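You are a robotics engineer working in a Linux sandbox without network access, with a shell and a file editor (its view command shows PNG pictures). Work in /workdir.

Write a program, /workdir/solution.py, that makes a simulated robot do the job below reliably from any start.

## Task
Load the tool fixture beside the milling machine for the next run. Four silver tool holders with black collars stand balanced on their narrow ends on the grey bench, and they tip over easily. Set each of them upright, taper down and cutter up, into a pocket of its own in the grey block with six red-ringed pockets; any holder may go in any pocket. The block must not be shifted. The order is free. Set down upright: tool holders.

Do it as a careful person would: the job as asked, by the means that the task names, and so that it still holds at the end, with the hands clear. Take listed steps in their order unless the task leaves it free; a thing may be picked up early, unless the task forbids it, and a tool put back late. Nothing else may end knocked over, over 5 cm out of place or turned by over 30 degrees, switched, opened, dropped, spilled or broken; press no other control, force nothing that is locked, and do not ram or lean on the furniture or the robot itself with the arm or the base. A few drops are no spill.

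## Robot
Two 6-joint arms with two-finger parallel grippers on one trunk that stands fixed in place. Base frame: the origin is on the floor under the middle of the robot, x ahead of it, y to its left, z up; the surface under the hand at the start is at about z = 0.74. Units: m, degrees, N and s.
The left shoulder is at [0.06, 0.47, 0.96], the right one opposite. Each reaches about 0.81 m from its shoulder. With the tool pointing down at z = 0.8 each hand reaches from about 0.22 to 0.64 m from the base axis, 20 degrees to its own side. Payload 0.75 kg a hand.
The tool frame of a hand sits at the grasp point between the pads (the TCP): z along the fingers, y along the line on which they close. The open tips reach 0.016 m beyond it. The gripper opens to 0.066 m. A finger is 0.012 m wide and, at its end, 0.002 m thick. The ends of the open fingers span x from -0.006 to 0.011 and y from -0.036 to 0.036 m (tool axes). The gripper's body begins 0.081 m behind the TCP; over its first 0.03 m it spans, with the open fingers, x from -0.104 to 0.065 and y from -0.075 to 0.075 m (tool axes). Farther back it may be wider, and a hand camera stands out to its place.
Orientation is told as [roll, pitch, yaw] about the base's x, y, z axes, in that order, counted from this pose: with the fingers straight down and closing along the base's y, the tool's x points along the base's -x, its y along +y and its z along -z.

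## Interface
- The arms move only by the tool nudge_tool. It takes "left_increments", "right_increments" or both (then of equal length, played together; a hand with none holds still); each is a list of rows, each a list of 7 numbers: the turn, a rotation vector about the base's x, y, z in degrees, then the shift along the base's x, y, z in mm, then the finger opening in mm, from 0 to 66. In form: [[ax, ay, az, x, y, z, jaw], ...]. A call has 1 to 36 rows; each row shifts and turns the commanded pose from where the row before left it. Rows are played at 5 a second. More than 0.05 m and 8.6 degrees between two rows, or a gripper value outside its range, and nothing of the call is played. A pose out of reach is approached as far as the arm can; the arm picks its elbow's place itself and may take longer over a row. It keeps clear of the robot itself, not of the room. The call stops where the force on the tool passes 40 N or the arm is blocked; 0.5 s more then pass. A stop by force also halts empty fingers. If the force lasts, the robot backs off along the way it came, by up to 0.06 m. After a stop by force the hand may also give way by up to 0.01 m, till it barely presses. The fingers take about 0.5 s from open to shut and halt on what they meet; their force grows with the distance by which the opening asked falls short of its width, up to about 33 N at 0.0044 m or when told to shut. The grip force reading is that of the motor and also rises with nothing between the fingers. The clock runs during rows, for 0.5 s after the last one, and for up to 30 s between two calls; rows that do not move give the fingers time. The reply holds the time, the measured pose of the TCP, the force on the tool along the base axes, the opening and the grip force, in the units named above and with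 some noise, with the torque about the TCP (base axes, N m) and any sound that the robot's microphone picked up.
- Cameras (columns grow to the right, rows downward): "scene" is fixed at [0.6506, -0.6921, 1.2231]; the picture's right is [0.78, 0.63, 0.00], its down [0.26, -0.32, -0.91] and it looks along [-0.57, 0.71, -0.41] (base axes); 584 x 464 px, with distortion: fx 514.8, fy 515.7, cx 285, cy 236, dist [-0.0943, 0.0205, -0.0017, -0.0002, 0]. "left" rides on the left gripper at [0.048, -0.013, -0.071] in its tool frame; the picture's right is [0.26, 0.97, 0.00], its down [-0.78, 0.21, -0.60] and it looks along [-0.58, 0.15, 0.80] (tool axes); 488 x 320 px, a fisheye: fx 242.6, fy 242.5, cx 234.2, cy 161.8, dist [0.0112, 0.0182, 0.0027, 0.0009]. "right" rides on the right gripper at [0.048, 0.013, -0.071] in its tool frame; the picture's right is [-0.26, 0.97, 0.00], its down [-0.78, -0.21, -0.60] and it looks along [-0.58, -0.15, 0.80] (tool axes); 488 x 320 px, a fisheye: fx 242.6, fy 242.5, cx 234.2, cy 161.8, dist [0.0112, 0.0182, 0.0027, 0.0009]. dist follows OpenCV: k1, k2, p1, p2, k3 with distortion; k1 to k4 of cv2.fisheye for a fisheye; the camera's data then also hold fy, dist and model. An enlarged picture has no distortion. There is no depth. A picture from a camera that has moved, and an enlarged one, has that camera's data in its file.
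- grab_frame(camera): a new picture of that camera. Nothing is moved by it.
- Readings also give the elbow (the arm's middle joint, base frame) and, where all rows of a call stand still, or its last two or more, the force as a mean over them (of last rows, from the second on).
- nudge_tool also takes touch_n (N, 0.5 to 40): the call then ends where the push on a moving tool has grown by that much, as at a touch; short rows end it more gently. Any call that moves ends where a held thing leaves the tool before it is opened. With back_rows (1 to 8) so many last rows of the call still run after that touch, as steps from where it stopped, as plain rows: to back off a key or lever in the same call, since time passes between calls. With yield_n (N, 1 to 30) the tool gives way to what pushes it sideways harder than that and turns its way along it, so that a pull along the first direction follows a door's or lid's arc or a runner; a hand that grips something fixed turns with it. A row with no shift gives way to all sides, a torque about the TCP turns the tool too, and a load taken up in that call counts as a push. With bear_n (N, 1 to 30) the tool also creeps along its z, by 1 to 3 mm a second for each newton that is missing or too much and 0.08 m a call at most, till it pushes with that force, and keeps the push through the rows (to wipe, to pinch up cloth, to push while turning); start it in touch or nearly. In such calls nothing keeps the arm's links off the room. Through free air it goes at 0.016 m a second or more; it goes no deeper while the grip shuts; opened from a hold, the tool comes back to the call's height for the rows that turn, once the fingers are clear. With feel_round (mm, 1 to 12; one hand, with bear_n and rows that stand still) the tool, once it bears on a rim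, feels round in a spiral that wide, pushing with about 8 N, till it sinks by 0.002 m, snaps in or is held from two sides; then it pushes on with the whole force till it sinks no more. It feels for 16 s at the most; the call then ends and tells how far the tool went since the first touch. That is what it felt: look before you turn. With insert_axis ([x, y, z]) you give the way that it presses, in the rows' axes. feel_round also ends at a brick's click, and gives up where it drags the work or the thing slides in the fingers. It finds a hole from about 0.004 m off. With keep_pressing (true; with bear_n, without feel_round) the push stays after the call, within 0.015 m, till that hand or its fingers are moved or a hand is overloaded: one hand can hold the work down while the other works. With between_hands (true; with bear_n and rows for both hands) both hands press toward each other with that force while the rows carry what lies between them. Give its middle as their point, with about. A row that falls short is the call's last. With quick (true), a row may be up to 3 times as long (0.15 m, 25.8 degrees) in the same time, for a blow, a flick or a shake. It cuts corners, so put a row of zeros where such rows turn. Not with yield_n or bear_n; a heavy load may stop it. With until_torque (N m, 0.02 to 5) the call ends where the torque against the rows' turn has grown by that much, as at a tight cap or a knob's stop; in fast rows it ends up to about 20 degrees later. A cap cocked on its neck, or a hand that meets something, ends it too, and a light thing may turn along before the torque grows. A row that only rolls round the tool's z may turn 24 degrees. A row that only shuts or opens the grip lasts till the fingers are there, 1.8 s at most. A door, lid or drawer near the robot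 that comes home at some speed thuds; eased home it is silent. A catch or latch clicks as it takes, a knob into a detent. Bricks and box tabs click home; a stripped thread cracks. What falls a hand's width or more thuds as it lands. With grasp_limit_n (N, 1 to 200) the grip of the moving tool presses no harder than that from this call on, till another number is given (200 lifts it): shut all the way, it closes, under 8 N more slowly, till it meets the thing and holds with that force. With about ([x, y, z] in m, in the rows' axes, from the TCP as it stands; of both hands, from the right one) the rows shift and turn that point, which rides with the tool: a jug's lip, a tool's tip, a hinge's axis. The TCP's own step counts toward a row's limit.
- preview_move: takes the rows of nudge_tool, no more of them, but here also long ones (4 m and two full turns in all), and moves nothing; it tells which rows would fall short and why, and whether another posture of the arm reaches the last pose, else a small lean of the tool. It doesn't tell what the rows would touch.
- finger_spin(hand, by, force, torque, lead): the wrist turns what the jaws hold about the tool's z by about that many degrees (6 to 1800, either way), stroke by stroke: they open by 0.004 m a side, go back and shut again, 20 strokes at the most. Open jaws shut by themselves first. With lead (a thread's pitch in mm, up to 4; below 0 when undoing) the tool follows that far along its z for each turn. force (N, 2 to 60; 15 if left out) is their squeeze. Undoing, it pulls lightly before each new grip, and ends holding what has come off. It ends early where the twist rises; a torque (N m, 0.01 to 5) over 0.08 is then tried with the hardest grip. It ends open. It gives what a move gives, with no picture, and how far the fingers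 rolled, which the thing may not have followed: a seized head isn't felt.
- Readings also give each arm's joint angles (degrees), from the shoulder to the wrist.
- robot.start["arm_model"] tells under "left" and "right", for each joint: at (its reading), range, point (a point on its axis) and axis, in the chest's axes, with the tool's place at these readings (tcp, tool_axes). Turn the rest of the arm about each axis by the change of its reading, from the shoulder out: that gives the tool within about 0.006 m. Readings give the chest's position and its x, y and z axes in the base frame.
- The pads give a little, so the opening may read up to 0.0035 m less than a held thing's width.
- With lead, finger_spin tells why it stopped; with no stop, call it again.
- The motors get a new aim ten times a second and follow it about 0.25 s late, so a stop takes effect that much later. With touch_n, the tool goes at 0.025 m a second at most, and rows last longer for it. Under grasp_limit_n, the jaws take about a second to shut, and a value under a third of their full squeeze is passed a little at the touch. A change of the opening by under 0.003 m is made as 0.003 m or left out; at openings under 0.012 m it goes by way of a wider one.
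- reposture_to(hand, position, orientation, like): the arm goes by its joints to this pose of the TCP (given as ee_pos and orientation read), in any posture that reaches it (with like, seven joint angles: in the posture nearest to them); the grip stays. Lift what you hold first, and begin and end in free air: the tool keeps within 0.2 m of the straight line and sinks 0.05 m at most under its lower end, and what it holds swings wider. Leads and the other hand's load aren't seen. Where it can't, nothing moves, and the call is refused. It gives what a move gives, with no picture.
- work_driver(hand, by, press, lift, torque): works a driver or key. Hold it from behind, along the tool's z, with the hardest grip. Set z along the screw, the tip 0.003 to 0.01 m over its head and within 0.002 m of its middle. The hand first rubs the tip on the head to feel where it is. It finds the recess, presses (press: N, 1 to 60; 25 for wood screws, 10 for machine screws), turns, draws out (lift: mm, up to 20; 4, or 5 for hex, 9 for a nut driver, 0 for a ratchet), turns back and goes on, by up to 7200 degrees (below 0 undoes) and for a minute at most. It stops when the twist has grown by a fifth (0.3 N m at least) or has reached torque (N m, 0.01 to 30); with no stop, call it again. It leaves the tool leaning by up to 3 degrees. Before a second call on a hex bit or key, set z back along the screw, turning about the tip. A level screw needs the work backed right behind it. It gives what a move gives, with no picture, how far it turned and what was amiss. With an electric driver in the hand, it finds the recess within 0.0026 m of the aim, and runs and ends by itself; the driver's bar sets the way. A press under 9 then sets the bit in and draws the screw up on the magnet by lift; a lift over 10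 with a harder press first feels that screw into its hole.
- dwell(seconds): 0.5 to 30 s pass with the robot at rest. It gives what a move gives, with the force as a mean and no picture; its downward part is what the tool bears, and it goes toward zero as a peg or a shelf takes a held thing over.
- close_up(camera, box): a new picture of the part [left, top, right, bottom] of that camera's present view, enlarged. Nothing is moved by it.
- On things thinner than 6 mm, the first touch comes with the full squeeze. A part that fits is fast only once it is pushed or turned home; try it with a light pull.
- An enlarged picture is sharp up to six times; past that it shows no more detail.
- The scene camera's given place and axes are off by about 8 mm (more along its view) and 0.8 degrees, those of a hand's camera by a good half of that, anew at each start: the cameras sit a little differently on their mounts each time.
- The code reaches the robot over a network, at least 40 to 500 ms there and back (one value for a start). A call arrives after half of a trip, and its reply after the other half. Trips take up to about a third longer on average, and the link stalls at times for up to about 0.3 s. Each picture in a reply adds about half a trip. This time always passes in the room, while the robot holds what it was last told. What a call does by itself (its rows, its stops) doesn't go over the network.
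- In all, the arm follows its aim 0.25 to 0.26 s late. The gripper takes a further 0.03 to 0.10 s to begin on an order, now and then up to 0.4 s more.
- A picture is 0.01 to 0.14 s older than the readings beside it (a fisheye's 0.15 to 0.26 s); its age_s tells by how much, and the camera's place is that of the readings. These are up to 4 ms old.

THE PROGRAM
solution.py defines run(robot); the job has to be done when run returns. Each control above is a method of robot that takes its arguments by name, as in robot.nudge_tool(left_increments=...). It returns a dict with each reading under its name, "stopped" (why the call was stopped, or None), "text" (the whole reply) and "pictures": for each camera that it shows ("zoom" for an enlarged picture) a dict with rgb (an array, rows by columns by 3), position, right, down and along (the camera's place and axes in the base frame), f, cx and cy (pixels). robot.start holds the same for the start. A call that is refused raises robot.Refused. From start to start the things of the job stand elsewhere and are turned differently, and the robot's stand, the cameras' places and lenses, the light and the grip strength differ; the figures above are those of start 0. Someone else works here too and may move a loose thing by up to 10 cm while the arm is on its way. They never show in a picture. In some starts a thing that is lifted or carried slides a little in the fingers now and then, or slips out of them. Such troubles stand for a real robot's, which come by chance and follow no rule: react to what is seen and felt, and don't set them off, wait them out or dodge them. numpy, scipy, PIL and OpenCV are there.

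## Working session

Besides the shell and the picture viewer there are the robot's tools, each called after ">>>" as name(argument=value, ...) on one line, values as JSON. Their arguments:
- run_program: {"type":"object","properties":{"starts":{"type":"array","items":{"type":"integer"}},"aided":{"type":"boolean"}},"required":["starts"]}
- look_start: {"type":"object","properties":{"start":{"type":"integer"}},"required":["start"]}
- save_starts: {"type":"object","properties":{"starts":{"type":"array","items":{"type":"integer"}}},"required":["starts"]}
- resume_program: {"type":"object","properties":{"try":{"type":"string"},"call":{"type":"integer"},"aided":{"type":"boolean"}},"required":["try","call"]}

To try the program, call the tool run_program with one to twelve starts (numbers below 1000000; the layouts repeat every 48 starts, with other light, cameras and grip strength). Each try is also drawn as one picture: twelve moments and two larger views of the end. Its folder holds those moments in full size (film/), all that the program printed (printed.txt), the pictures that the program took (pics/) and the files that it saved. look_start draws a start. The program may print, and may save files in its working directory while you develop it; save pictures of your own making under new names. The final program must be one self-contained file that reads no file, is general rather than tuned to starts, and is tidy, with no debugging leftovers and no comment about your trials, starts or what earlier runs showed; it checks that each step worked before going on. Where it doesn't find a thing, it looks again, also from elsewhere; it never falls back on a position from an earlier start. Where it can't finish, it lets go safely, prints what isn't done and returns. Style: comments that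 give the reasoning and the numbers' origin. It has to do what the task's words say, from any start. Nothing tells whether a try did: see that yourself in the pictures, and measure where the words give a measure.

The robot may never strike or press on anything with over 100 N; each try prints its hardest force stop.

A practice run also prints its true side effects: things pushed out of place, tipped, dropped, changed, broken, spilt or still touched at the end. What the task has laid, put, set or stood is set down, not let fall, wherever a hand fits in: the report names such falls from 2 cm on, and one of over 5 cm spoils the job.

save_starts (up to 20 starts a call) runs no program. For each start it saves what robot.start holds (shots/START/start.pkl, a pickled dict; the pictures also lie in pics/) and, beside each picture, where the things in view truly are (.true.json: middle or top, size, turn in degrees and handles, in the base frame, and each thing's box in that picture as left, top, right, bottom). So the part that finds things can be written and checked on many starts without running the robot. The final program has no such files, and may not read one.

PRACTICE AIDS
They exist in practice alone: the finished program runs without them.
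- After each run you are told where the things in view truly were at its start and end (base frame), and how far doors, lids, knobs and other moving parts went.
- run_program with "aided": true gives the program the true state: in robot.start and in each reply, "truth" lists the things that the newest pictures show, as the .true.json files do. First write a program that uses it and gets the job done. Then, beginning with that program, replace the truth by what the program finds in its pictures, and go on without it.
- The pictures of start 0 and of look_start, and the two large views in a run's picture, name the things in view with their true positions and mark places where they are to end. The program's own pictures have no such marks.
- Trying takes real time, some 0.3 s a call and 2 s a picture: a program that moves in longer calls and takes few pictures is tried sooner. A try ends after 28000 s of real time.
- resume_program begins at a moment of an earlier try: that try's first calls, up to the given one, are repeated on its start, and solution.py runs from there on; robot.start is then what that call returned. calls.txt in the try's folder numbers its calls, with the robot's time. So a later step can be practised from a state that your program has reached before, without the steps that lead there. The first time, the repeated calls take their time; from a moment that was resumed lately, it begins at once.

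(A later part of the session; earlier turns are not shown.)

```bash
cd /workdir/dev; wc -l src/*.py; cat src/a_base.py src/d_arm.py
```

```text
  149 src/a_base.py
  252 src/b_vision.py
   58 src/c_filter.py
  193 src/d_arm.py
  309 src/e_world.py
  349 src/f_plan.py
  325 src/g_job.py
 1635 total
"""Sets four tool holders upright into the pockets of the rack.

Seeing: the known outlines of the rack, the holders and the fingers are fitted
to the edges in the pictures. One Kalman filter turns these fits into the places
of the things and the errors of the cameras and of the arms' joint readings.

Planning: an arm reaches far pockets only with its tool tilted outward, so a
search picks the order, the arm, the tilt and the pockets that leave most room.

Moving: the hand is steered by the filter's pose, with the joints' friction made
up for. Every grasp, lift and seating is checked before the next step.

Units: m, radians and N; a pose is a 4 x 4 matrix.
"""
import collections
import contextlib
import functools
import heapq
import itertools

import cv2
import numpy as np
from scipy.spatial import ConvexHull
from scipy.spatial.transform import Rotation

MM, DEG = 0.001, np.pi / 180
UP = np.array([0.0, 0.0, 1.0])
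BENCH = 0.74                              # given with the task
WORK_AREA = ((0.13, 0.68), (-0.62, 0.5))  # x and y of the bench that the arms reach
HOLDER_COUNT = 4

# The rack, measured in enlarged pictures: 2 x 3 rings that touch each other,
# flush with its top. Its frame lies in the middle of the rings' upper faces.
RACK_HEIGHT, RACK_HALF = 70 * MM, np.array([100, 110]) * MM
RING_OUTER, RING_INNER, RING_DEPTH = 34.9 * MM, 17 * MM, 22 * MM
POCKETS = np.array([[x, y, 0] for x in (-35, 35) for y in (-70, 0, 70)]) * MM

# A holder, measured likewise, as (height, radius): pull stud, taper, flange, black
# neck, black nut, and the thickest cutter. Its frame lies in the middle of the nut.
PROFILE = np.array([
    (-119, 5.5), (-113, 5.5), (-109, 3.5), (-99.6, 3.5), (-99.5, 8.8), (-53.1, 15.9), (-53, 23),
    (-35, 23), (-34.9, 13), (-9.1, 13), (-9, 16), (9, 16), (13, 5), (43, 5)]) * MM
FOOT, FLANGE_UNDERSIDE, FLANGE, NUT, CUTTER = np.array([-119, -53, -42, 0, 38]) * MM
WIDTH = {FLANGE: 46 * MM, NUT: 32 * MM, CUTTER: 10 * MM}
# Balls (height, radius) that cover a holder, for clearances and lines of sight.
BALLS = np.array([(-113, 7), (-97, 10), (-79, 13), (-63, 16), (-44, 24), (-21, 15), (0, 18),
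                  (19, 7), (29, 7), (39, 7)]) * MM
JAW_OPEN = 66 * MM


# ---------------------------------------------------------------- geometry

def unit(v):
    return v / np.maximum(np.linalg.norm(v, axis=-1, keepdims=True), 1e-12)


def spin(axis, angle):
    """Rotation matrices about the x, y or z axis (0, 1, 2)."""
    turn = np.zeros(np.shape(angle) + (3, 3))
    i, j = (axis + 1) % 3, (axis + 2) % 3
    turn[..., axis, axis] = 1
    turn[..., i, i] = turn[..., j, j] = np.cos(angle)
    turn[..., j, i] = np.sin(angle)
    turn[..., i, j] = -turn[..., j, i]
    return turn


def pose(turn=np.eye(3), place=(0, 0, 0)):
    out = np.zeros(np.broadcast_shapes(np.shape(turn)[:-2], np.shape(place)[:-1]) + (4, 4))
    out[..., :3, :3], out[..., :3, 3], out[..., 3, 3] = turn, place, 1
    return out


def shift(place):
    return pose(place=place)


def inverse(frame):
    return np.linalg.inv(frame)


def apply(frame, points):
    """Points (n x 3) carried by one pose or by a stack of poses."""
    return points @ np.swapaxes(frame[..., :3, :3], -1, -2) + frame[..., None, :3, 3]


def from_vector(v):
    """The pose for six numbers: a shift and a rotation vector."""
    return pose(Rotation.from_rotvec(v[..., 3:]).as_matrix(), v[..., :3])


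def to_vector(frame):
    turn = Rotation.from_matrix(frame[..., :3, :3]).as_rotvec()
    return np.concatenate([frame[..., :3, 3], turn], -1)


def on_axis(frame, heights):
    """The points at these heights on a frame's z axis."""
    return apply(frame, np.outer(heights, UP))


def lean(frame):
    """The angle between a frame's z axis and the vertical."""
    return np.arccos(np.clip(frame[..., 2, 2], -1, 1))


def wrap(angle):
    return (angle + np.pi) % (2 * np.pi) - np.pi


class Solid:
    """A convex body, given by its corners in mm."""

    def __init__(self, corners):
        self.corners = np.array(list(corners), float) * MM
        faces = np.unique(ConvexHull(self.corners).equations.round(7), axis=0)
        self.normals, self.offsets = faces[:, :3], faces[:, 3]

    def distance(self, points):
        """Exact before a face, too small (so on the safe side) near an edge."""
        return (points @ self.normals.T + self.offsets).max(-1)

    def hides(self, eye, points):
        start = self.normals @ eye + self.offsets
        rate = (points - eye) @ self.normals.T
        crossing = -start / np.where(rate == 0, 1e-12, rate)
        enters = np.where(rate < 0, crossing, 0).max(-1)
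        leaves = np.where(rate >= 0, crossing, 1).min(-1)
        return (enters > 0) & (enters < np.minimum(leaves, 1))


def box(xs, ys, zs):
    return Solid(itertools.product(xs, ys, zs))


@functools.lru_cache(maxsize=None)
def gripper_solids(opening_mm):
    """The gripper in its tool frame, from the task's figures and from pictures."""
    solids = [box((-25, 28), (-75, 75), (-112, -70)),      # rails
              box((-35, 35), (-35, 35), (-225, -110)),     # motor and wrist
              box((-120, -30), (-25, 25), (-150, -95)),    # bracket on its back
              box((32, 66), (-32, 32), (-95, -56))]        # hand camera
    for side in (-1, 1):
        pad = side * (opening_mm / 2 + np.array([0, 3, 5, 26, 42]))
        solids.append(Solid([*itertools.product((-2, 10), pad[:2], [16]),
                             *itertools.product((-22, 22), pad[2:4], [-40])]))
        solids.append(box((-28, 31), pad[[1, 4]], (-72, -36)))
    return solids


# ---------------------------------------------------------------- arms

class Trouble(Exception):
    """A step didn't work."""


class Arm:
    """One arm. Its six angles are: the bearing of its plane, the rise of the upper
    arm, the bend of the elbow, and the roll, bend and roll of the wrist."""

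    TOOL_AXES = spin(1, 90 * DEG)  # the tool's z lies along the last link
    # arm_model's ranges in these terms, less a margin. The elbow keeps from full
    # stretch and the wrist from straight, where small steps need wide swings.
    LOWEST = np.array([-150, 12, 28, -135, 14, -160]) * DEG
    HIGHEST = np.array([150, 135, 150, 135, 120, 160]) * DEG

    def __init__(self, robot, side, estimate):
        self.robot, self.side, self.estimate = robot, side, estimate
        start, model = robot.start, robot.start["arm_model"][side]
        points = np.array([model["point"][i] for i in (1, 3, 5)] + [model["tcp"]])
        self.lengths = np.linalg.norm(np.diff(points, axis=0), axis=1)
        self.shoulder = points[0] + np.round(start["chest position"], 3)
        self.read(start)
        self.camera_mount = inverse(self.forward(self.angles)) @ Picture(
            side, start["pictures"][side]).given_pose
        self.jaw, self.load = JAW_OPEN, 0.0
        self.start_afresh()
        self.fingers = Thing(finger_outline)
        self.fingers.arm = self
        estimate.reset(self.fingers, np.zeros(6))

    def forward(self, angles):
        q = np.moveaxis(angles, -1, 0)
        upper = spin(2, q[0]) @ spin(1, -q[1])
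        fore = upper @ spin(1, q[2])
        hand = fore @ spin(0, q[3]) @ spin(1, q[4]) @ spin(0, q[5])
        reach = sum(length * link[..., 0] for length, link in zip(self.lengths, (upper, fore, hand)))
        return pose(hand @ self.TOOL_AXES, self.shoulder + reach)

    def backward(self, tool):
        """The angles for tool poses; out of reach, the elbow comes out straight."""
        upper, fore, hand = self.lengths
        wrist = tool[..., :3, 3] - hand * tool[..., :3, 2] - self.shoulder
        span = np.linalg.norm(wrist, axis=-1)
        bearing = np.arctan2(wrist[..., 1], wrist[..., 0])
        bend = np.arccos(np.clip((span ** 2 - upper ** 2 - fore ** 2) / (2 * upper * fore), -1, 1))
        rise = np.arcsin(wrist[..., 2] / span) + np.arctan2(fore * np.sin(bend),
                                                            upper + fore * np.cos(bend))
        rest = spin(1, rise - bend) @ spin(2, -bearing) @ tool[..., :3, :3] @ self.TOOL_AXES.T
        return np.stack([bearing, rise, bend, np.arctan2(rest[..., 1, 0], -rest[..., 2, 0]),
                         np.arccos(np.clip(rest[..., 0, 0], -1, 1)),
                         np.arctan2(rest[..., 0, 1], rest[..., 0, 2])], -1)

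    def offsets(self):
        return self.estimate[self.side, "joints"] + self.load * self.estimate[self.side, "sag"]

    def tool(self):
        """Where the tool truly is."""
        return self.forward(self.angles + self.offsets())

    def gripped(self):
        """The part of a holder on which the fingers have closed, told by its width."""
        return min(WIDTH, key=lambda part: abs(WIDTH[part] - self.opening))

    def link_balls(self):
        """Balls (x, y, z, radius) that cover the upper arm and the forearm."""
        upper = spin(2, self.angles[0]) @ spin(1, -self.angles[1])
        elbow = self.shoulder + self.lengths[0] * upper[:, 0]
        wrist = on_axis(self.tool(), [-self.lengths[2]])[0]
        middles = np.vstack([np.linspace(self.shoulder, elbow, 7), np.linspace(elbow, wrist, 7)[1:]])
        return np.column_stack([middles, np.full(len(middles), 0.05)])

    def margin(self, tools):
        """How far the joints stay within their ranges at these poses."""
        angles = self.backward(tools) - self.offsets()
        return np.minimum(angles - self.LOWEST, self.HIGHEST - angles).min(-1)

    def read(self, reply):
        turn = Rotation.from_euler("xyz", reply[self.side + "_orientation"], degrees=True)
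        self.angles = self.backward(pose(turn.as_matrix() @ spin(1, np.pi),
                                         reply[self.side + "_ee_pos"]))
        self.opening = reply[self.side + "_gripper_width"]
        self.force = np.array(reply[self.side + "_wrist_force"])

    def start_afresh(self):
        """Counts the aims from the present pose, under which the arm has already sunk."""
        self.aim = self.angles.copy()
        self.lag = np.concatenate([sigmas((0, 0, -5), (0, 0.6, 0)),
                                   np.array([0, -0.47, -0.94, 0, -0.1, 0]) * DEG, np.ones(12)])
        self.lag_covariance = np.diag(np.concatenate([
            sigmas(2, (1, 0.3, 0.2)), np.full(6, 0.2 * DEG), np.full(12, 0.15)]) ** 2)

    def lag_terms(self, angles, way, load):
        """The matrix that turns self.lag into how far each joint trails its aim.

        The terms: an offset of the commanded pose, one of each joint, friction against
        the way a joint last moved, and its yielding to the weight of the hand and of
        a holder. Their sizes are fitted to readings; self.lag refines them."""
        heights = self.forward(angles + np.vstack([np.zeros(6), np.eye(6) * 1e-5]))[:, 2]
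        slopes = (heights[1:] - heights[0]) / 1e-5
        to_tool, to_wrist = slopes[:, 3], slopes[:, 3] - self.lengths[2] * slopes[:, 2]  # levers
        friction = [0.15, 0.3, 0.26, 0.12, 0.23, 0.2] + np.abs(to_wrist) * [0, 2, 0.6, 0, 0, 0]
        weight = to_wrist * [0, 3.9, -2.8, 0, 0, 0] + load * to_tool * [0, 1, 0.8, 4.7, 1.3, 0]
        moves = np.hstack([np.eye(6)[:, :3] @ self.forward(angles)[:3, :3], np.eye(6)[:, 3:]])
        offset = (self.backward(self.forward(angles) @ from_vector(moves * 1e-5)) - angles) / 1e-5
        return np.hstack([offset.T, np.eye(6), np.diag(way * friction * DEG), np.diag(weight * DEG)])

    def follow(self, tools, step, load=None):
        """Takes the tool through closely spaced true poses, by step (m) a row."""
        middle, edge = (self.lag_terms(self.angles, way, self.load) @ self.lag for way in (0, 1))
        way = np.clip((self.aim - self.angles - middle) / (edge - middle), -1, 1)
        self.load = self.load if load is None else load
        path = self.paced(np.vstack([self.angles, self.backward(tools) - self.offsets()]), step)
        # Each joint's aim leads it by its friction, on the side to which it moves.
        aims, run = [self.aim], np.zeros(6)
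        for last, angles in zip(path, path[1:]):
            change = angles - last
            way = np.clip(way + change / (0.06 * DEG), -1, 1)
            run = np.where(run * change < 0, change, run + change)
            aim = angles + self.lag_terms(angles, way, self.load) @ self.lag
            # These leads reach 40 mm: build them up gently, and keep to a row's limits.
            jump = to_vector(inverse(self.forward(aims[-1])) @ self.forward(aim))
            rows = int(max(np.linalg.norm(jump[:3]) / (step + 6 * MM if len(aims) == 1 else 47 * MM),
                           np.linalg.norm(jump[3:]) / (8 * DEG))) + 1
            aims.extend(np.linspace(aims[-1], aim, rows + 1)[1:])
        self.send(aims[1:] + aims[-1:], [self.jaw] * len(aims))
        self.learn_lag(way, np.abs(run) > 0.12 * DEG, np.abs(path[-1] - path[0]).max())

    def paced(self, path, step):
        """Joint angles row by row along a path, easing in and out."""
        moves = to_vector(inverse(self.forward(path[:-1])) @ self.forward(path[1:]))
        # A row turns the tool by 5 degrees at most (the limit is 8.6), a joint by 8.
        rows = np.max([np.linalg.norm(moves[:, :3], axis=1) / step,
                       np.linalg.norm(moves[:, 3:], axis=1) / (5 * DEG),
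                       np.abs(np.diff(path, axis=0)).max(1) / (8 * DEG)], axis=0)
        # In a stretched arm friction alone reads as over 30 N, close to the stop at 40.
        rows *= np.interp(path[1:, 2], (40 * DEG, 70 * DEG), (2, 1))
        rows = np.concatenate([[0], np.cumsum(rows + 1e-9)])
        speeds = np.convolve(np.ones(int(np.ceil(rows[-1]))), np.ones(3 if rows[-1] > 1 else 1))
        times = np.concatenate([[0], np.cumsum(speeds)]) / speeds.sum() * rows[-1]
        return np.stack([np.interp(times, rows, joint) for joint in path.T], -1)

    def learn_lag(self, way, moved, distance):
        """A Kalman step on how far the joints that have moved stopped from their aims."""
        self.lag_covariance[6:12, 6:12] += np.eye(6) * min(0.04 * DEG + 0.005 * distance, 0.2 * DEG) ** 2
        terms = self.lag_terms(self.angles, way, self.load)
        noise = np.diag(np.where(moved, 0.08 * DEG, 2 * DEG) ** 2)
        gain = self.lag_covariance @ terms.T @ np.linalg.inv(terms @ self.lag_covariance @ terms.T + noise)
        self.lag += gain @ (self.aim - self.angles - terms @ self.lag)
        self.lag_covariance -= gain @ terms @ self.lag_covariance
        self.lag[12:] = np.clip(self.lag[12:], 0.5, 1.5)

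    def send(self, aims, jaws):
        """Plays joint aims and openings as rows, 36 to a call."""
        for first in range(0, len(aims), 36):
            chunk = np.vstack([self.aim, *aims[first:first + 36]])
            frames = self.forward(chunk)
            turns = Rotation.from_matrix(frames[1:, :3, :3] @ frames[:-1, :3, :3].swapaxes(1, 2))
            rows = np.column_stack([turns.as_rotvec(degrees=True),
                                    np.diff(frames[:, :3, 3], axis=0) / MM,
                                    np.round(np.array(jaws[first:first + 36]) / MM, 1)])
            reply = self.robot.nudge_tool(**{self.side + "_increments": rows.tolist()})
            self.read(reply)
            self.aim, self.jaw = chunk[-1], rows[-1, 6] * MM
            if reply["stopped"]:
                self.start_afresh()
                raise Trouble(f"the {self.side} arm was stopped: {reply['stopped']}")

    def grip(self, *openings):
        """Moves the fingers through these openings, a row each, with the arm still."""
        self.send([self.aim] * len(openings), openings)

    def line(self, target, step, load=None):
        way = straight(self.tool(), target)
        if self.margin(way).min() < min(self.margin(self.tool()), 0) - 8 * DEG:
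            raise Trouble(f"a straight move is out of the {self.side} arm's reach")
        self.follow(way, step, load)

    def settle(self, target, within, tries=3, point=(0, 0, 0)):
        """Corrects the pose until a point of the tool is in place; tells what is left."""
        for left in range(tries, -1, -1):
            miss = np.linalg.norm((self.tool() - target) @ [*point, 1])
            if miss < within or not left:
                return miss
            self.line(target, 6 * MM)


def straight(start, end, count=12):
    """Poses on the straight way between two poses, without the first."""
    move = to_vector(inverse(start) @ end)
    return start @ from_vector(np.outer(np.linspace(0, 1, count + 1)[1:], move))
```

```bash
cd /workdir/dev; cat src/f_plan.py
```

```text
# ---------------------------------------------------------------- planning

TILTS = np.array([0, 12, 24, 34, 44, 52, 60, 66]) * DEG  # beyond, the camera meets the rack
SWINGS = np.arange(-120, 121, 10) * DEG  # of the tool's heading from the arm's bearing
BEST_TILT = 24 * DEG                     # from here the camera sees a holder's lean best
GRIP_POINT = np.array([2, 0, -3]) * MM   # in the tool frame: the nut lies wholly on the pads
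JAW_RELEASE = WIDTH[NUT] + 20 * MM       # wider, the fingers would meet a neighbour
HOVER = BENCH + RACK_HEIGHT - FOOT + 16 * MM  # at this height a holder clears the rack
OVER_ALL = BENCH + 185 * MM              # 18 mm over a seated holder's cutter

# Take holder by a part, with arm at the tool pose grip and the jaws this far open, to site.
Move = collections.namedtuple("Move", "holder part arm grip opening site")


def turned(heading, tilt, roll=0.0):
    """The tool's axes when it tilts from straight down toward a heading."""
    return spin(2, heading) @ spin(0, roll) @ spin(1, np.pi - tilt)


def bearing(arm, place):
    return np.arctan2(place[..., 1] - arm.shoulder[1], place[..., 0] - arm.shoulder[0])


def attitude(arm, tool):
    """The swing, tilt and roll of a tool pose."""
    heading, roll, tilt = Rotation.from_matrix(tool[:3, :3] @ spin(1, np.pi)).as_euler("ZXY")
    return wrap(heading - bearing(arm, tool[:3, 3])), -tilt, roll


def grips_at(arm, place, point=GRIP_POINT):
    """Tool poses, by tilt and swing, that bring a point of the tool to a place."""
    return pose(turned(bearing(arm, place) + SWINGS, TILTS[:, None]), place) @ shift(-point)


def is_fallen(frame):
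    return lean(frame) > 8 * DEG  # it tips at 4 degrees; a pocket lets it lean by less


def tightness(room, scale):
    """A cost that is small while room is over a few times scale, and steep below zero."""
    return np.exp(-np.maximum(room, 0) / scale) + 10 * np.maximum(-room, 0) / scale


def gap_cost(gap):
    return np.where(gap < 4 * MM, np.inf, 6 * tightness(gap, 8 * MM))


def gaps_to_balls(tools, opening, balls):
    """The gap between the gripper, at each pose, and the nearest ball (x, y, z, radius)."""
    local = apply(inverse(tools), balls[:, :3])
    solids = gripper_solids(round(opening / MM))
    return np.min([(solid.distance(local) - balls[:, 3]).min(-1) for solid in solids], axis=0)


def gripper_corners(tools, opening):
    return apply(tools, np.vstack([solid.corners for solid in gripper_solids(round(opening / MM))]))


def gaps_to_furniture(cell, points):
    """The gaps between points and the bench, the rack, the robot's stand and the machine."""
    # Measured in pictures: the stand's plate, the arms' feet, and the machine's
    # column, which stands to the left at least 0.1 m behind the bench.
    column = max([cell.bench_span[1] + 0.1] + [
        on_axis(cell.where(holder), [FLANGE])[0, 0] + 35 * MM for holder in cell.holders])
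    gaps = [points[..., 2] - BENCH,
            np.maximum(points[..., 0] - 0.175, points[..., 2] - 0.835),
            np.maximum(column - points[..., 0], 0.17 - points[..., 1])]
    for arm in cell.arms.values():
        gaps.append(np.linalg.norm(points[..., :2] - arm.shoulder[:2], axis=-1) - 0.1)
    if cell.rack:
        gaps.append(np.maximum(cell.beside_rack(points), points[..., 2] - BENCH - RACK_HEIGHT))
    return np.min(gaps, axis=0)


def obstacles(cell, arm, but=None):
    """Balls that cover the other arm and all holders but one."""
    other = cell.other(arm)
    hand = np.column_stack([on_axis(other.tool(), [-0.02, -0.1]), [0.06, 0.12]])
    return np.vstack([hand, other.link_balls(),
                      *(balls_of(cell.where(holder)) for holder in cell.holders if holder is not but)])


def find_way(cell, arm, target):
    """Poses that lead clear of everything to a target, with what the arm carries.

    The straight way is bent at two points, which are drawn at random, ever closer
    round the best pair. A carried holder isn't tilted more than it has to be."""
    ends = np.array([[*frame[:3, 3], *attitude(arm, frame)] for frame in (arm.tool(), target)])
    ends[:, 3] += bearing(arm, ends)
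    carried = cell.held_by(arm)
    balls = obstacles(cell, arm, carried)

    def bent(bends, count):
        shares = [np.interp(np.linspace(0, 1, count), (0, 0.25, 0.75, 1), peak)
                  for peak in ((0, 1, 0, 0), (0, 0, 1, 0))]
        way = np.linspace(*ends, count) + np.transpose(shares) @ bends
        return pose(turned(*np.moveaxis(way[..., 3:], -1, 0)), way[..., :3])

    def judge(tools):
        corners = gripper_corners(tools, arm.opening)
        gap = np.minimum(gaps_to_balls(tools, arm.opening, balls),
                         gaps_to_furniture(cell, corners).min(-1))
        if carried:
            load = on_axis(tools @ inverse(arm.tool()) @ cell.where(carried), BALLS[:, 0])
            apart = np.linalg.norm(load[..., None, :] - balls[:, :3], axis=-1) - balls[:, 3]
            room = np.minimum(apart.min(-1), gaps_to_furniture(cell, load)) - BALLS[:, 1]
            gap, low = np.minimum(gap, room.min(-1)), 0
        else:  # an empty hand stays over all holders, since one may have been moved
            low = np.maximum(OVER_ALL - corners[..., 2].min(-1), 0)
        margin = arm.margin(tools)
        swing = (np.diff(arm.backward(tools), axis=-2) ** 2).sum((-1, -2)) * tools.shape[-3]
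        length = np.linalg.norm(np.diff(tools[..., :3, 3], axis=-2), axis=-1).sum(-1)
        risk = 8 * tightness(gap - 4 * MM, 10 * MM) + 2 * tightness(margin, 3 * DEG) + 50 * low
        return 2 * length + 0.3 * np.sqrt(swing) + risk.mean(-1), gap, margin

    chance, best = np.random.default_rng(len(cell.failures)), np.zeros((2, 6))
    spread = np.array([0.06, 0.06, 0.06, 20 * DEG, 0 if carried else 10 * DEG, 0])
    for _ in range(3):
        for scale in (1, 0.6, 0.35, 0.2):
            bends = best + scale * spread * chance.normal(size=(60, 2, 6))
            bends[:4] = best + np.array([0, 0.04, 0.08, 0.12])[:, None, None] * np.eye(6)[2] * scale
            best = bends[judge(bent(bends, 21))[0].argmin()]
        way = bent(best, 81)
        _, gap, margin = judge(way)
        if (gap.min() > min(6 * MM, gap[[0, -1]].min() - 2 * MM)
                and margin.min() > min(0, margin[0]) - 3 * DEG):
            return way[1:]
    raise Trouble(f"the {arm.side} arm has no clear way")


def lookout(cell, arm, place, distance, swing, tilt):
    """A pose over all holders, near this swing and tilt, from which the hand camera has
    a place in the part of its view that the fingers leave free, 19 degrees off their line."""
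    extras = np.array([0, 0.04, 0.08, 0.14, 0.2, 0.3])
    sights = arm.camera_mount[:3, 3] + np.outer(distance + extras, spin(1, -19 * DEG)[:, 2])
    tools = np.array([grips_at(arm, place, sight) for sight in sights])
    corners = gripper_corners(tools, JAW_OPEN)
    free = ((corners[..., 2].min(-1) > OVER_ALL) & (arm.margin(tools) > 4 * DEG)
            & (gaps_to_furniture(cell, corners).min(-1) > 15 * MM)
            & (gaps_to_balls(tools, JAW_OPEN, obstacles(cell, arm)) > 15 * MM))
    if not free.any():
        raise Trouble(f"the {arm.side} camera can't be brought to see {place.round(2)}")
    cost = 8 * extras[:, None, None] + 2 * np.abs(TILTS[:, None] - tilt) + np.abs(SWINGS - swing)
    return tools[free][cost[free].argmin()]


def reach_cost(cell, arm, grips, rise):
    """The poses that the hand passes as it comes in along its fingers to these grips and
    lifts by rise (or the reverse), and how hard that is for the arm."""
    tools = np.array([shift(UP * lift) @ grips for lift in (0, rise / 2, rise)]
                     + [grips @ shift(-UP * back) for back in (0.03, 0.06)])
    margin, elbow = arm.margin(tools).min(0), arm.backward(tools)[..., 2].min(0)
    cost = (np.where(margin < 0, np.inf, 2 * tightness(margin, 6 * DEG))
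            + 6 * tightness(elbow - arm.LOWEST[2], 10 * DEG))  # stops by friction, see paced
    for failed in cell.failures:  # what has failed is tried in another way next time
        apart = (grips - failed)[..., :3, :] / [0.6, 0.6, 0.6, 0.04]
        cost += 3 * np.exp(-(apart ** 2).sum((-1, -2)))
    return tools, cost


def judge_grips(cell, arm, grips, opening, frames):
    """The cost of taking or leaving an upright holder with these tool poses (by swing),
    and the gap that the gripper then leaves to a holder at each of the frames."""
    tools, cost = reach_cost(cell, arm, grips, HOVER + FOOT - BENCH)
    cost += gap_cost(gaps_to_furniture(cell, gripper_corners(tools, opening)).min((0, -1)))
    gaps = [gaps_to_balls(tools, opening, balls_of(frame)).min(0) for frame in frames]
    return cost + 0.3 * SWINGS ** 2, np.reshape(gaps, (len(frames), *cost.shape))


def distance_over(places, frames):
    """How far places lie from the nearest of the holders at these frames, seen from above."""
    balls = np.reshape([balls_of(frame) for frame in frames], (-1, 4))
    apart = np.linalg.norm(places[..., None, :2] - balls[:, :2], axis=-1) - balls[:, 3]
    return apart.min(-1, initial=1)


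def bench_places(cell):
    """Places for a standing holder, 30 mm apart, over the part of the bench that is sure."""
    places = bench_grid(30 * MM, BENCH - FOOT).reshape(-1, 3)
    x, y = places.T[:2]
    return places[(x > cell.bench_span[0]) & (x < cell.bench_span[1]) & (y > -0.5) & (y < 0.3)]


def relay_places(cell):
    """Three places on the bench beside the rack, where one arm can leave a holder for the other."""
    places = bench_places(cell)
    places = places[cell.beside_rack(places) > 55 * MM]
    return np.unique([places[np.hypot(places[:, 0] - x, 0.7 * places[:, 1]).argmin()]
                      for x in (0.28, 0.34, 0.4)], axis=0)


def plan(cell):
    """The cheapest moves that seat all standing holders, or else as many as can be.

    Dijkstra's search goes over the sets of taken places, which are the pockets,
    the relay places and the places where the holders stand."""
    frames, holders, fallen = list(shift(np.vstack([cell.seats(), relay_places(cell)]))), {}, set()
    goals, pockets = frozenset(range(len(frames))), frozenset(range(len(POCKETS)))
    for holder in cell.holders:
        if holder.pocket is None:
            frames.append(cell.where(holder))
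        if holder.pocket is None and is_fallen(frames[-1]):
            fallen.add(len(frames) - 1)
        else:
            holders[len(frames) - 1 if holder.pocket is None else holder.pocket] = holder
    places, arms = np.array(frames)[:, :3, 3], list(cell.arms.values())
    openings = [JAW_RELEASE if index in pockets else JAW_OPEN for index in range(len(frames))]

    @functools.lru_cache(maxsize=None)
    def judged(index):
        costs, gaps = map(np.array, zip(*(
            judge_grips(cell, arm, grips_at(arm, places[index]), openings[index], frames)
            for arm in arms)))
        if index in goals:
            gaps[:, [distance_over(places[index], [frame]) < 35 * MM for frame in frames]] = 0
        return costs + 1.5 * (TILTS[:, None] - BEST_TILT) ** 2, gaps

    @functools.lru_cache(maxsize=None)
    def costs_among(index, others):
        costs, gaps = judged(index)
        return costs + gap_cost(gaps[:, list(others | fallen)].min(1, initial=1))

    ticket, done, best = itertools.count(), set(), (np.inf, [])
    queue = [(0, next(ticket), frozenset(holders), [])]
    while queue and best[0]:
        total, _, taken, moves = heapq.heappop(queue)
        if taken in done:
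            continue
        done.add(taken)
        if len(taken - pockets) < best[0]:
            best = len(taken - pockets), moves
        for source, goal in itertools.product(taken, goals - taken):
            others = taken - {source}
            pick = costs_among(source, others)
            both = pick.min(-1) + costs_among(goal, others).min(-1)
            side, tilt = np.unravel_index(both.argmin(), both.shape)
            if both.min() < np.inf:
                move = source, arms[side], (tilt, pick[side, tilt].argmin()), goal
                # A move as such costs as much as the tightest grip; balancing costs double.
                cost = total + both.min() + (4 if goal in pockets else 8)
                heapq.heappush(queue, (cost, next(ticket), others | {goal}, moves + [move]))
    return [Move(holders.get(source), NUT, arm, grips_at(arm, places[source])[way],
                 openings[source], places[goal]) for source, arm, way, goal in best[1]]


def plan_righting(cell, holder, part):
    """The best way to take a fallen holder by this part, as (cost, move).

    By its nut it can be turned upright. By its flange, at its middle of weight, it
    can only be laid down again where the nut is easier to get at."""
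    frame = cell.where(holder)
    axis, place = frame[:3, 2], on_axis(frame, [part])[0]
    # The hand heads toward the cutter or the foot, tilts in the holder's upright plane,
    # rolls about its axis, and stays back so far that the fingertips clear what it lies on.
    way, tilt, roll, back = (values.ravel() for values in np.meshgrid(
        (1, -1), np.arange(-50, 61, 8) * DEG, np.arange(-48, 49, 8) * DEG, np.arange(0, 11, 2) * MM))
    turns = (Rotation.from_rotvec(np.outer(roll, axis)).as_matrix()
             @ turned(np.arctan2(way * axis[1], way * axis[0]), tilt))
    grips = pose(turns, place) @ shift(-GRIP_POINT - np.outer(back, UP))
    awkward = 4 * roll ** 2 + (back / (6 * MM)) ** 3
    final = tilt + way * lean(frame)  # the tool's tilt when the holder is upright
    if part == NUT:  # past 66 degrees no pocket is in reach, and past the ends not even the bench
        awkward += np.interp(final / DEG, (-70, 0, 55, 75, 100), (6, 0, 0, 2, 5), np.inf, np.inf)
    else:            # at a small angle the cutter would meet the gripper's body
        awkward += np.where(np.abs(np.cos(final)) > 0.7, np.inf, 9 + 2 * tilt ** 2)
    # The rack's rim can come between the gripper's corners, so it counts as a row of balls.
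    rim = circle(80)[:, :2] / np.abs(circle(80)).max(1, keepdims=True) * RACK_HALF
    rim = apply(cell.where(cell.rack), np.pad(rim, ((0, 0), (0, 1))))
    rim = np.column_stack(np.broadcast_arrays(*rim.T[:2], BENCH + RACK_HEIGHT - 2 * MM, 0))
    options = [(np.inf, None)]
    for arm, play in itertools.product(cell.arms.values(), np.array([10, 7, 4.5]) * MM):
        opening = min(WIDTH[part] + 2 * play, JAW_OPEN)
        tools, cost = reach_cost(cell, arm, grips, max(HOVER - place[2], 0))
        gaps = gaps_to_furniture(cell, gripper_corners(tools, opening)).min(0)
        tips = gripper_corners(np.eye(4), opening)[:, 2] > 0
        cost += awkward + gap_cost(gaps[:, ~tips].min(-1)) + gap_cost(5 * gaps[:, tips].min(-1))
        chosen = np.flatnonzero(cost < np.inf)
        if len(chosen):
            gaps = gaps_to_balls(tools[:, chosen], opening, np.vstack([rim, obstacles(cell, arm, holder)]))
            cost = cost[chosen] + gap_cost(play) + gap_cost(gaps.min(0))
            options.append((cost.min(), Move(holder, part, arm, grips[chosen[cost.argmin()]], opening, None)))
    return min(options, key=lambda option: option[0])


def next_move(cell):
    """A fallen holder comes first if it is easy to take, else when the others are out of its way."""
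    fallen = [holder for holder in cell.holders if holder.pocket is None and is_fallen(cell.where(holder))]
    cost, righting = min((plan_righting(cell, holder, part) for holder in fallen for part in (NUT, FLANGE)),
                         key=lambda option: option[0], default=(np.inf, None))
    return righting if cost < 10 else next(iter(plan(cell)), righting)


def best_bed(cell, holder):
    """A pose in which to lay a held holder down: with room all round it, and so that
    the same arm can then take it by its nut from the cutter's side."""
    arm, places = holder.arm, bench_places(cell)
    places[:, 2] = BENCH + WIDTH[FLANGE] / 2
    in_hand = inverse(arm.tool()) @ cell.where(holder)
    # The holder's frame heads as the tool does, so it lies down forward or backward.
    headings = bearing(arm, places) + np.arange(-150, 151, 15)[:, None] * DEG
    beds = (pose(spin(2, headings) @ spin(1, np.copysign(90 * DEG, -in_hand[0, 2])), places)
            @ shift(-UP * FLANGE)).reshape(-1, 4, 4)
    regrips = pose(turned(np.arctan2(beds[:, 1, 2], beds[:, 0, 2]), -26 * DEG), beds[:, :3, 3])
    balls = on_axis(beds, BALLS[:, 0])
    others = [cell.where(other) for other in cell.holders if other is not holder]
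    room = (np.minimum(cell.beside_rack(balls), distance_over(balls, others)) - BALLS[:, 1]).min(-1)
    costs = [gap_cost(room / 4) + 20 * np.abs(beds[:, 0, 3] - 0.4)]
    for grips in (beds @ inverse(in_hand), regrips):
        tools, cost = reach_cost(cell, arm, grips, HOVER - BENCH)
        corners = gripper_corners(shift(UP * 20 * MM) @ grips, JAW_OPEN)  # the tips may be low
        costs.append(cost + gap_cost(gaps_to_furniture(cell, corners).min(-1))
                     + gap_cost(gaps_to_balls(tools, JAW_OPEN, obstacles(cell, arm, holder)).min(0)))
    cost = costs[0] + costs[1] + np.minimum(costs[2], 15)
    if cost.min() == np.inf:
        raise Trouble(f"the {arm.side} arm reaches no place for its holder")
    return beds[cost.argmin()]


def best_site(cell, holder, wanted):
    """The place and heading at which to set a holder down as it now sits in the fingers."""
    arm, frame = holder.arm, cell.where(holder)
    others = [cell.where(other) for other in cell.holders if other is not holder]
    # One whose foot is in a pocket already, or that hangs by its cutter, goes straight down.
    foot, hanging = on_axis(frame, [FOOT])[0], arm.gripped() == CUTTER
    below, pocket = np.append(foot[:2], BENCH - FOOT), cell.pocket_at(foot)
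    if pocket is not None and (hanging or foot[2] < BENCH + RACK_HEIGHT):
        return cell.seats()[pocket], np.arctan2(frame[1, 0], frame[0, 0])
    if (hanging and min(cell.beside_rack(below), distance_over(below, others)) > 30 * MM
            and abs(below[0] - np.clip(below[0], *cell.bench_span)) < 15 * MM):
        return below, np.arctan2(frame[1, 0], frame[0, 0])
    bench = bench_places(cell)
    for places in (cell.seats(), bench[cell.beside_rack(bench) > 55 * MM]):
        options = [(np.inf, None, None)]
        for place in [*places, *[wanted] * (wanted is not None)]:
            if distance_over(place, others) > 35 * MM:
                headings = bearing(arm, place) + SWINGS
                grips = pose(spin(2, headings), place) @ inverse(frame) @ arm.tool()
                costs, gaps = judge_grips(cell, arm, grips, JAW_RELEASE, others)
                costs += gap_cost(gaps.min(0, initial=1)) + 3 * (place is not wanted)
                costs += (40 if hanging else 2) * np.linalg.norm(place - below)
                if cell.pocket_at(place) is None:  # should it topple, it had better meet nothing
                    costs += 2 * tightness(min(cell.beside_rack(place), distance_over(place, others)), 0.1)
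                options.append((costs.min(), place, headings[costs.argmin()]))
        cost, place, heading = min(options, key=lambda option: option[0])
        if cost < np.inf:
            return place, heading
    return None, None
```

```bash
cd /workdir/dev; cat src/g_job.py
```

```text
# ---------------------------------------------------------------- the job

MOST_STEPS = 40  # four or five moves do it when nothing goes wrong


class Job:
    """The steps of the work. Each raises Trouble if its check fails."""

    def __init__(self, robot):
        self.cell, self.troubles = Cell(robot), (Trouble, robot.Refused)
        self.target = np.eye(4)         # the tool pose at which the present step aims
        self.surveyed = False
        self.findable = HOLDER_COUNT    # how many holders the last search came to
        self.searches = 0               # how many searches have been in vain

    # ------------------------------------------------------------ getting about

    def travel(self, arm, target):
        arm.follow(find_way(self.cell, arm, target), (22 if arm.load else 32) * MM)

    def look_at(self, arm, place, distance, swing, tilt):
        """A hand camera's picture of a place."""
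        self.park(self.cell.other(arm))
        self.travel(arm, lookout(self.cell, arm, place, distance, swing, tilt))
        return self.cell.take(arm.side)

    def park(self, arm):
        """Takes an arm up and to its own side, out of the scene camera's line of sight."""
        eye = self.cell.overview.given_pose[:3, 3]
        sight = unit(np.append(np.mean(WORK_AREA, axis=1), BENCH - FOOT) - eye)
        places = np.array([[0.3, np.sign(arm.shoulder[1]) * y, 1.1] for y in (0.44, 0.66)])
        aside = np.linalg.norm(np.cross(places - eye, sight), axis=1)
        place = places[np.minimum(aside, 0.12).argmax()]
        # With a holder the tool keeps its tilt, and only the wrist goes to its usual place.
        turn = turned(bearing(arm, place), attitude(arm, arm.tool())[1] if arm.load else 0.0)
        place = place + arm.lengths[2] * (UP + turn[:, 2])
        if np.linalg.norm(arm.tool()[:3, 3] - place) > 0.05:
            self.travel(arm, pose(turn, place))

    def withdraw(self, arm):
        """Opens a hand gently, and takes it back along its fingers and up over all holders."""
        def too_low():
            return OVER_ALL - gripper_corners(arm.tool(), JAW_OPEN)[:, 2].min()

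        if arm.jaw < WIDTH[NUT]:
            free = max(JAW_RELEASE, WIDTH[arm.gripped()] + 14 * MM)
            arm.grip(*np.clip(arm.opening + np.array([-3, 1, 5, 13, 25, 52]) * MM, 0, free))
        arm.load = 0
        if too_low() > 5 * MM:
            with contextlib.suppress(Trouble):  # straight up is clear of a holder too
                arm.line(arm.tool() @ shift(-UP * 60 * MM), 12 * MM)
        if too_low() > 5 * MM:
            arm.line(shift(UP * (too_low() + 5 * MM)) @ arm.tool(), 20 * MM)
        if arm.opening < JAW_OPEN - 3 * MM:
            arm.grip(JAW_OPEN)

    # ------------------------------------------------------------ finding things

    def views(self, swing):
        """Pictures of the whole bench, one by one: the scene camera's, then those of the
        free hands, beginning where the last step took place."""
        cell, last = self.cell, self.target[:2, 3]
        for arm in cell.arms.values():
            self.park(arm)
        yield cell.take("scene")
        # A hand camera's view begins just before the spot and reaches far beyond it.
        spots = itertools.product((0.21, 0.38), (0.3, 0.14, 0.02, -0.12, -0.3, -0.46))
        for spot in sorted(spots, key=lambda spot: np.linalg.norm(spot - last) + (spot[1] * last[1] < 0)):
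            arm = cell.arms["left" if spot[1] > 0 else "right"]
            with contextlib.suppress(Trouble):
                yield self.look_at(cell.other(arm) if arm.load else arm,
                                   np.append(spot, BENCH + 0.03), 0.32, swing, 0)

    def locate_rack(self):
        cell = self.cell
        if not any(cell.find_rack(picture) for picture in self.views(0)):
            raise Trouble("the rack can't be found")
        cell.see(cell.enlarge(cell.rack), cell.rack)

    def survey(self):
        """Views of the rack in different postures tell each arm's errors apart."""
        cell = self.cell
        for arm in cell.arms.values():
            cell.see(cell.take(arm.side), arm.fingers)
        self.locate_rack()
        for arm in cell.arms.values():
            for swing, tilt in np.array([(0, 15), (-40, 40), (40, 40)]) * DEG:
                with contextlib.suppress(Trouble):
                    picture = self.look_at(arm, cell.where(cell.rack)[:3, 3], 0.27, swing, tilt)
                    cell.see(picture, arm.fingers)
                    cell.review(picture)
        self.surveyed, self.findable = True, HOLDER_COUNT

    def search(self):
        """Seeks the missing holders, each time from other sides."""
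        cell = self.cell
        for picture in self.views((0, 60, -60)[self.searches % 3] * DEG):
            cell.review(picture)
            if len(cell.holders) < HOLDER_COUNT and picture.camera in cell.arms:
                cell.find_strays(picture)
            if len(cell.holders) == HOLDER_COUNT:
                break
        else:
            self.searches += 1
        self.findable = len(cell.holders)

    def inspect(self, holders):
        """Looks at the rack from several sides till each of these holders has been seen.
        Those that aren't there, or don't sit right, count as seated no more."""
        cell = self.cell
        middle = cell.where(cell.rack)[:3, 3] - UP * FLANGE_UNDERSIDE
        arm = cell.arms["left" if middle[1] > 0 else "right"]
        for swing, tilt in np.array([(0, 24), (-60, 34), (60, 34), (0, 52)]) * DEG:
            if holders:
                picture = self.look_at(arm, middle, 0.24, swing, tilt)
                if cell.see(picture, cell.rack) is False:
                    self.locate_rack()
                    raise Trouble("the rack isn't where it was")
                holders = [holder for holder in holders if not self.sits_right(picture, holder)]
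        for holder in holders:
            cell.drop(holder)

    def sits_right(self, picture, holder):
        cell = self.cell
        cell.estimate.loosen(holder, sigmas(2, (2, 2, 0)))
        return (cell.see(picture, holder) and not is_fallen(cell.where(holder))
                and cell.nut(holder)[2] - cell.seats()[holder.pocket, 2] < 6 * MM)

    # ------------------------------------------------------------ handling a holder

    def pick(self, move):
        """Grips a holder, with a look at each stage of the way, and lifts it."""
        cell, (holder, part, arm, self.target, opening, _) = self.cell, move
        planned = cell.where(holder)

        def grip(back):
            if holder not in cell.holders or len(cell.holders) < self.findable:
                raise Trouble("a holder isn't where it was")
            change = (cell.where(holder) - planned)[:3]
            if np.linalg.norm(change[:, 3]) > 15 * MM or np.linalg.norm(change[:, 2]) > 6 * DEG:
                raise Trouble("a holder isn't quite where it seemed to be")
            return shift(change[:, 3]) @ move.grip @ shift(-UP * back)

        cell.review(self.look_at(arm, planned[:3, 3], 0.17, *attitude(arm, move.grip)[:2]))
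        if opening < JAW_OPEN:
            arm.grip(opening)
        for back, step in ((60 * MM, 20 * MM), (25 * MM, 10 * MM), (0, 7 * MM)):
            arm.follow(find_way(cell, arm, grip(back)) if back > 50 * MM
                       else straight(arm.tool(), grip(back)), step)
            cell.estimate.loosen(holder, sigmas((1, 1, 0), 0))
            if not (cell.see(cell.take(arm.side), holder) or cell.see(cell.enlarge(holder), holder)):
                cell.drop(holder)
            if arm.settle(grip(back), 1.2 * MM + back / 15) > 4 * MM + back / 15:
                raise Trouble(f"the {arm.side} hand doesn't get to its holder")
        arm.grip(*np.minimum(WIDTH[part] + np.array([22, 12, 8, 4, 0, -4, -10]) * MM, opening), 0)
        if abs(arm.opening - WIDTH[part] + 2 * MM) > 4 * MM:  # the pads give by up to 3.5 mm
            raise Trouble("the fingers didn't close where they should")
        frame = cell.where(holder)
        cell.hold(holder, arm, frame[:3, 3], frame[:3, 2], sigmas(1.5, (2, 2, 0)))
        self.observe(holder)
        self.lift(holder)

    def lift(self, holder):
        """Lifts a holder straight up till it clears the rack."""
        rise = HOVER - self.cell.nut(holder)[2]
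        if rise > 5 * MM:
            holder.arm.line(shift(UP * rise) @ holder.arm.tool(), 12 * MM, load=1)
            self.observe(holder)

    def observe(self, holder):
        """Sees how a holder sits in the fingers, where it may have slid or swung.
        Returns what the same pictures tell of the rack, as see does."""
        cell, arm = self.cell, holder.arm
        if arm.opening < 0.5 * MM:  # the thinnest cutter reads 0.9 mm
            cell.drop(holder)
            self.target = arm.tool()
            raise Trouble("a holder has slipped out of the fingers")
        picture, enlarged, before = cell.take(arm.side), cell.enlarge(holder), cell.where(holder)
        # It sits as before, or has slid a little, or hangs from the pads at any angle.
        pads = apply(arm.tool(), GRIP_POINT[None])[0] - UP * 5 * MM
        axes = [unit(share * before[:3, 2] + (1 - share) * UP) for share in (0, 0.65, 0.35)]
        guesses = [(before[:3, 3], before[:3, 2], 8)] + [
            (pads - axis * arm.gripped(), axis, 12) for axis in axes]
        cell.estimate.loosen(holder, sigmas((0.7, 0.2, 0.7), (0.2, 0.7, 0)))
        while not any([cell.see(picture, holder), cell.see(enlarged, holder)]):
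            if not guesses:
                cell.put(holder, before, sigmas(3, (3, 3, 0)), arm)
                raise Trouble("the holder can't be seen in the fingers")
            nut, axis, loose = guesses.pop(0)
            cell.hold(holder, arm, nut, axis, sigmas((loose, 1, loose), (2, loose, 0)))
        verdicts = [cell.see(picture, cell.rack), cell.see(enlarged, cell.rack)]
        return any(verdicts) or (False if False in verdicts else None)

    def lay_down(self, holder):
        """Lays a holder that can't be set upright from its present grip on the bench."""
        cell, arm = self.cell, holder.arm
        bed = best_bed(cell, holder)

        def over(height):
            return shift(UP * height) @ bed @ inverse(cell.where(holder)) @ arm.tool()

        self.target = over(0)
        self.lift(holder)
        self.travel(arm, over(0.15))
        for height, step in ((30 * MM, 15 * MM), (1 * MM, 6 * MM)):
            self.observe(holder)
            arm.line(over(height), step)
        arm.line(over(0), 4 * MM, load=0)
        cell.put(holder, bed, sigmas(6, (6, 6, 0)))  # it may roll a little
        self.withdraw(arm)

    def place(self, holder, wanted=None):
        """Carries a holder to a pocket or a place on the bench, and sets it down there."""
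        cell, arm = self.cell, holder.arm
        site, heading = best_site(cell, holder, wanted) if arm.gripped() != FLANGE else (None, None)
        if site is None:
            return self.lay_down(holder)
        pocket = cell.pocket_at(site)

        def resting():
            return pose(spin(2, heading), site if pocket is None else cell.seats()[pocket])

        def over(height):
            return shift(UP * height) @ resting() @ inverse(cell.where(holder)) @ arm.tool()

        def foot():
            """Where the holder's foot is, from where it is to rest."""
            return (on_axis(cell.where(holder), [FOOT]) - on_axis(resting(), [FOOT]))[0]

        self.target, hover = over(0), HOVER - site[2]
        if np.linalg.norm(foot()[:2]) > 12 * MM or resting()[:3, 1] @ arm.tool()[:3, 1] < 0.99:
            self.lift(holder)
            self.travel(arm, over(hover))
        # The play in a pocket shrinks from 11 mm at the pull stud to 1 mm at the flange.
        for height, within in ((hover, 3 * MM), (40 * MM, 2 * MM), (14 * MM, 1.2 * MM)):
            if foot()[2] > height - 10 * MM:
                if height < hover:
                    arm.line(over(height), 8 * MM)
                if self.observe(holder) is False and not cell.see(cell.enlarge(cell.rack), cell.rack):
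                    self.lift(holder)
                    self.locate_rack()
                    raise Trouble("the rack isn't where it was")
                if arm.settle(over(height), within) > within + 4 * MM:
                    self.lift(holder)
                    raise Trouble("a holder doesn't get to its place")
        for depth in np.array([1, 2, 3]) * MM:
            arm.line(over(0), 4 * MM)
            arm.line(over(-depth), 4 * MM, load=0)
            self.observe(holder)
            # On the bench it tips at 4 degrees: a foot of radius 5.5 mm, the weight 80 mm up.
            if foot()[2] < depth + 1 * MM and lean(cell.where(holder)) < (2 if pocket is None else 5) * DEG:
                break
            if pocket is None:
                site = site + foot() * [1, 1, 0]
        else:
            self.lift(holder)
            raise Trouble("a holder doesn't come to rest upright")
        cell.put(holder, resting(), STANDING if pocket is None else SEATED, pocket=pocket)
        self.withdraw(arm)
        if pocket is None:
            cell.review(cell.take(arm.side))
        elif not self.sits_right(cell.take(arm.side), holder):
            self.inspect([holder])

    # ------------------------------------------------------------ the whole

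    def advance(self):
        """Takes the next step from whatever state things are in; False if there is none."""
        cell = self.cell
        for arm in cell.arms.values():
            holder = cell.held_by(arm)
            if holder:
                arm.grip(0, 0)
                self.observe(holder)
                self.place(holder)
                return True
            self.withdraw(arm)
        if not self.surveyed:
            self.survey()
        if len(cell.holders) < self.findable:
            self.search()
        move = next_move(cell)
        if move:
            self.pick(move)
            self.place(move.holder, move.site)
            return True
        self.inspect([holder for holder in cell.holders if holder.pocket is not None])
        self.findable = HOLDER_COUNT
        return len(cell.holders) < HOLDER_COUNT and self.searches < 3

    def work(self):
        for _ in range(MOST_STEPS):
            try:
                if not self.advance():
                    break
            except self.troubles as trouble:
                print(f"Going on in another way: {trouble}.")
                self.cell.failures.append(self.target)

    def finish(self):
        """Sets down what is still held, clears the hands, and tells what isn't done."""
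        cell = self.cell
        for arm in cell.arms.values():
            holder = cell.held_by(arm)
            if holder:
                balls = balls_of(cell.where(holder))
                ground = BENCH + RACK_HEIGHT * (cell.beside_rack(balls[:, :3]) < balls[:, 3])
                with contextlib.suppress(*self.troubles):
                    arm.line(shift(-UP * (balls[:, 2] - balls[:, 3] - ground).min()) @ arm.tool(), 6 * MM)
                cell.drop(holder)
            with contextlib.suppress(*self.troubles):
                self.withdraw(arm)
                self.park(arm)
        missing = HOLDER_COUNT - sum(holder.pocket is not None for holder in cell.holders)
        print(f"Not done: {missing} of the {HOLDER_COUNT} holders aren't in a pocket." if missing
              else "All holders sit upright in their pockets.")


def run(robot):
    job = Job(robot)
    try:
        job.work()
    finally:
        job.finish()
```

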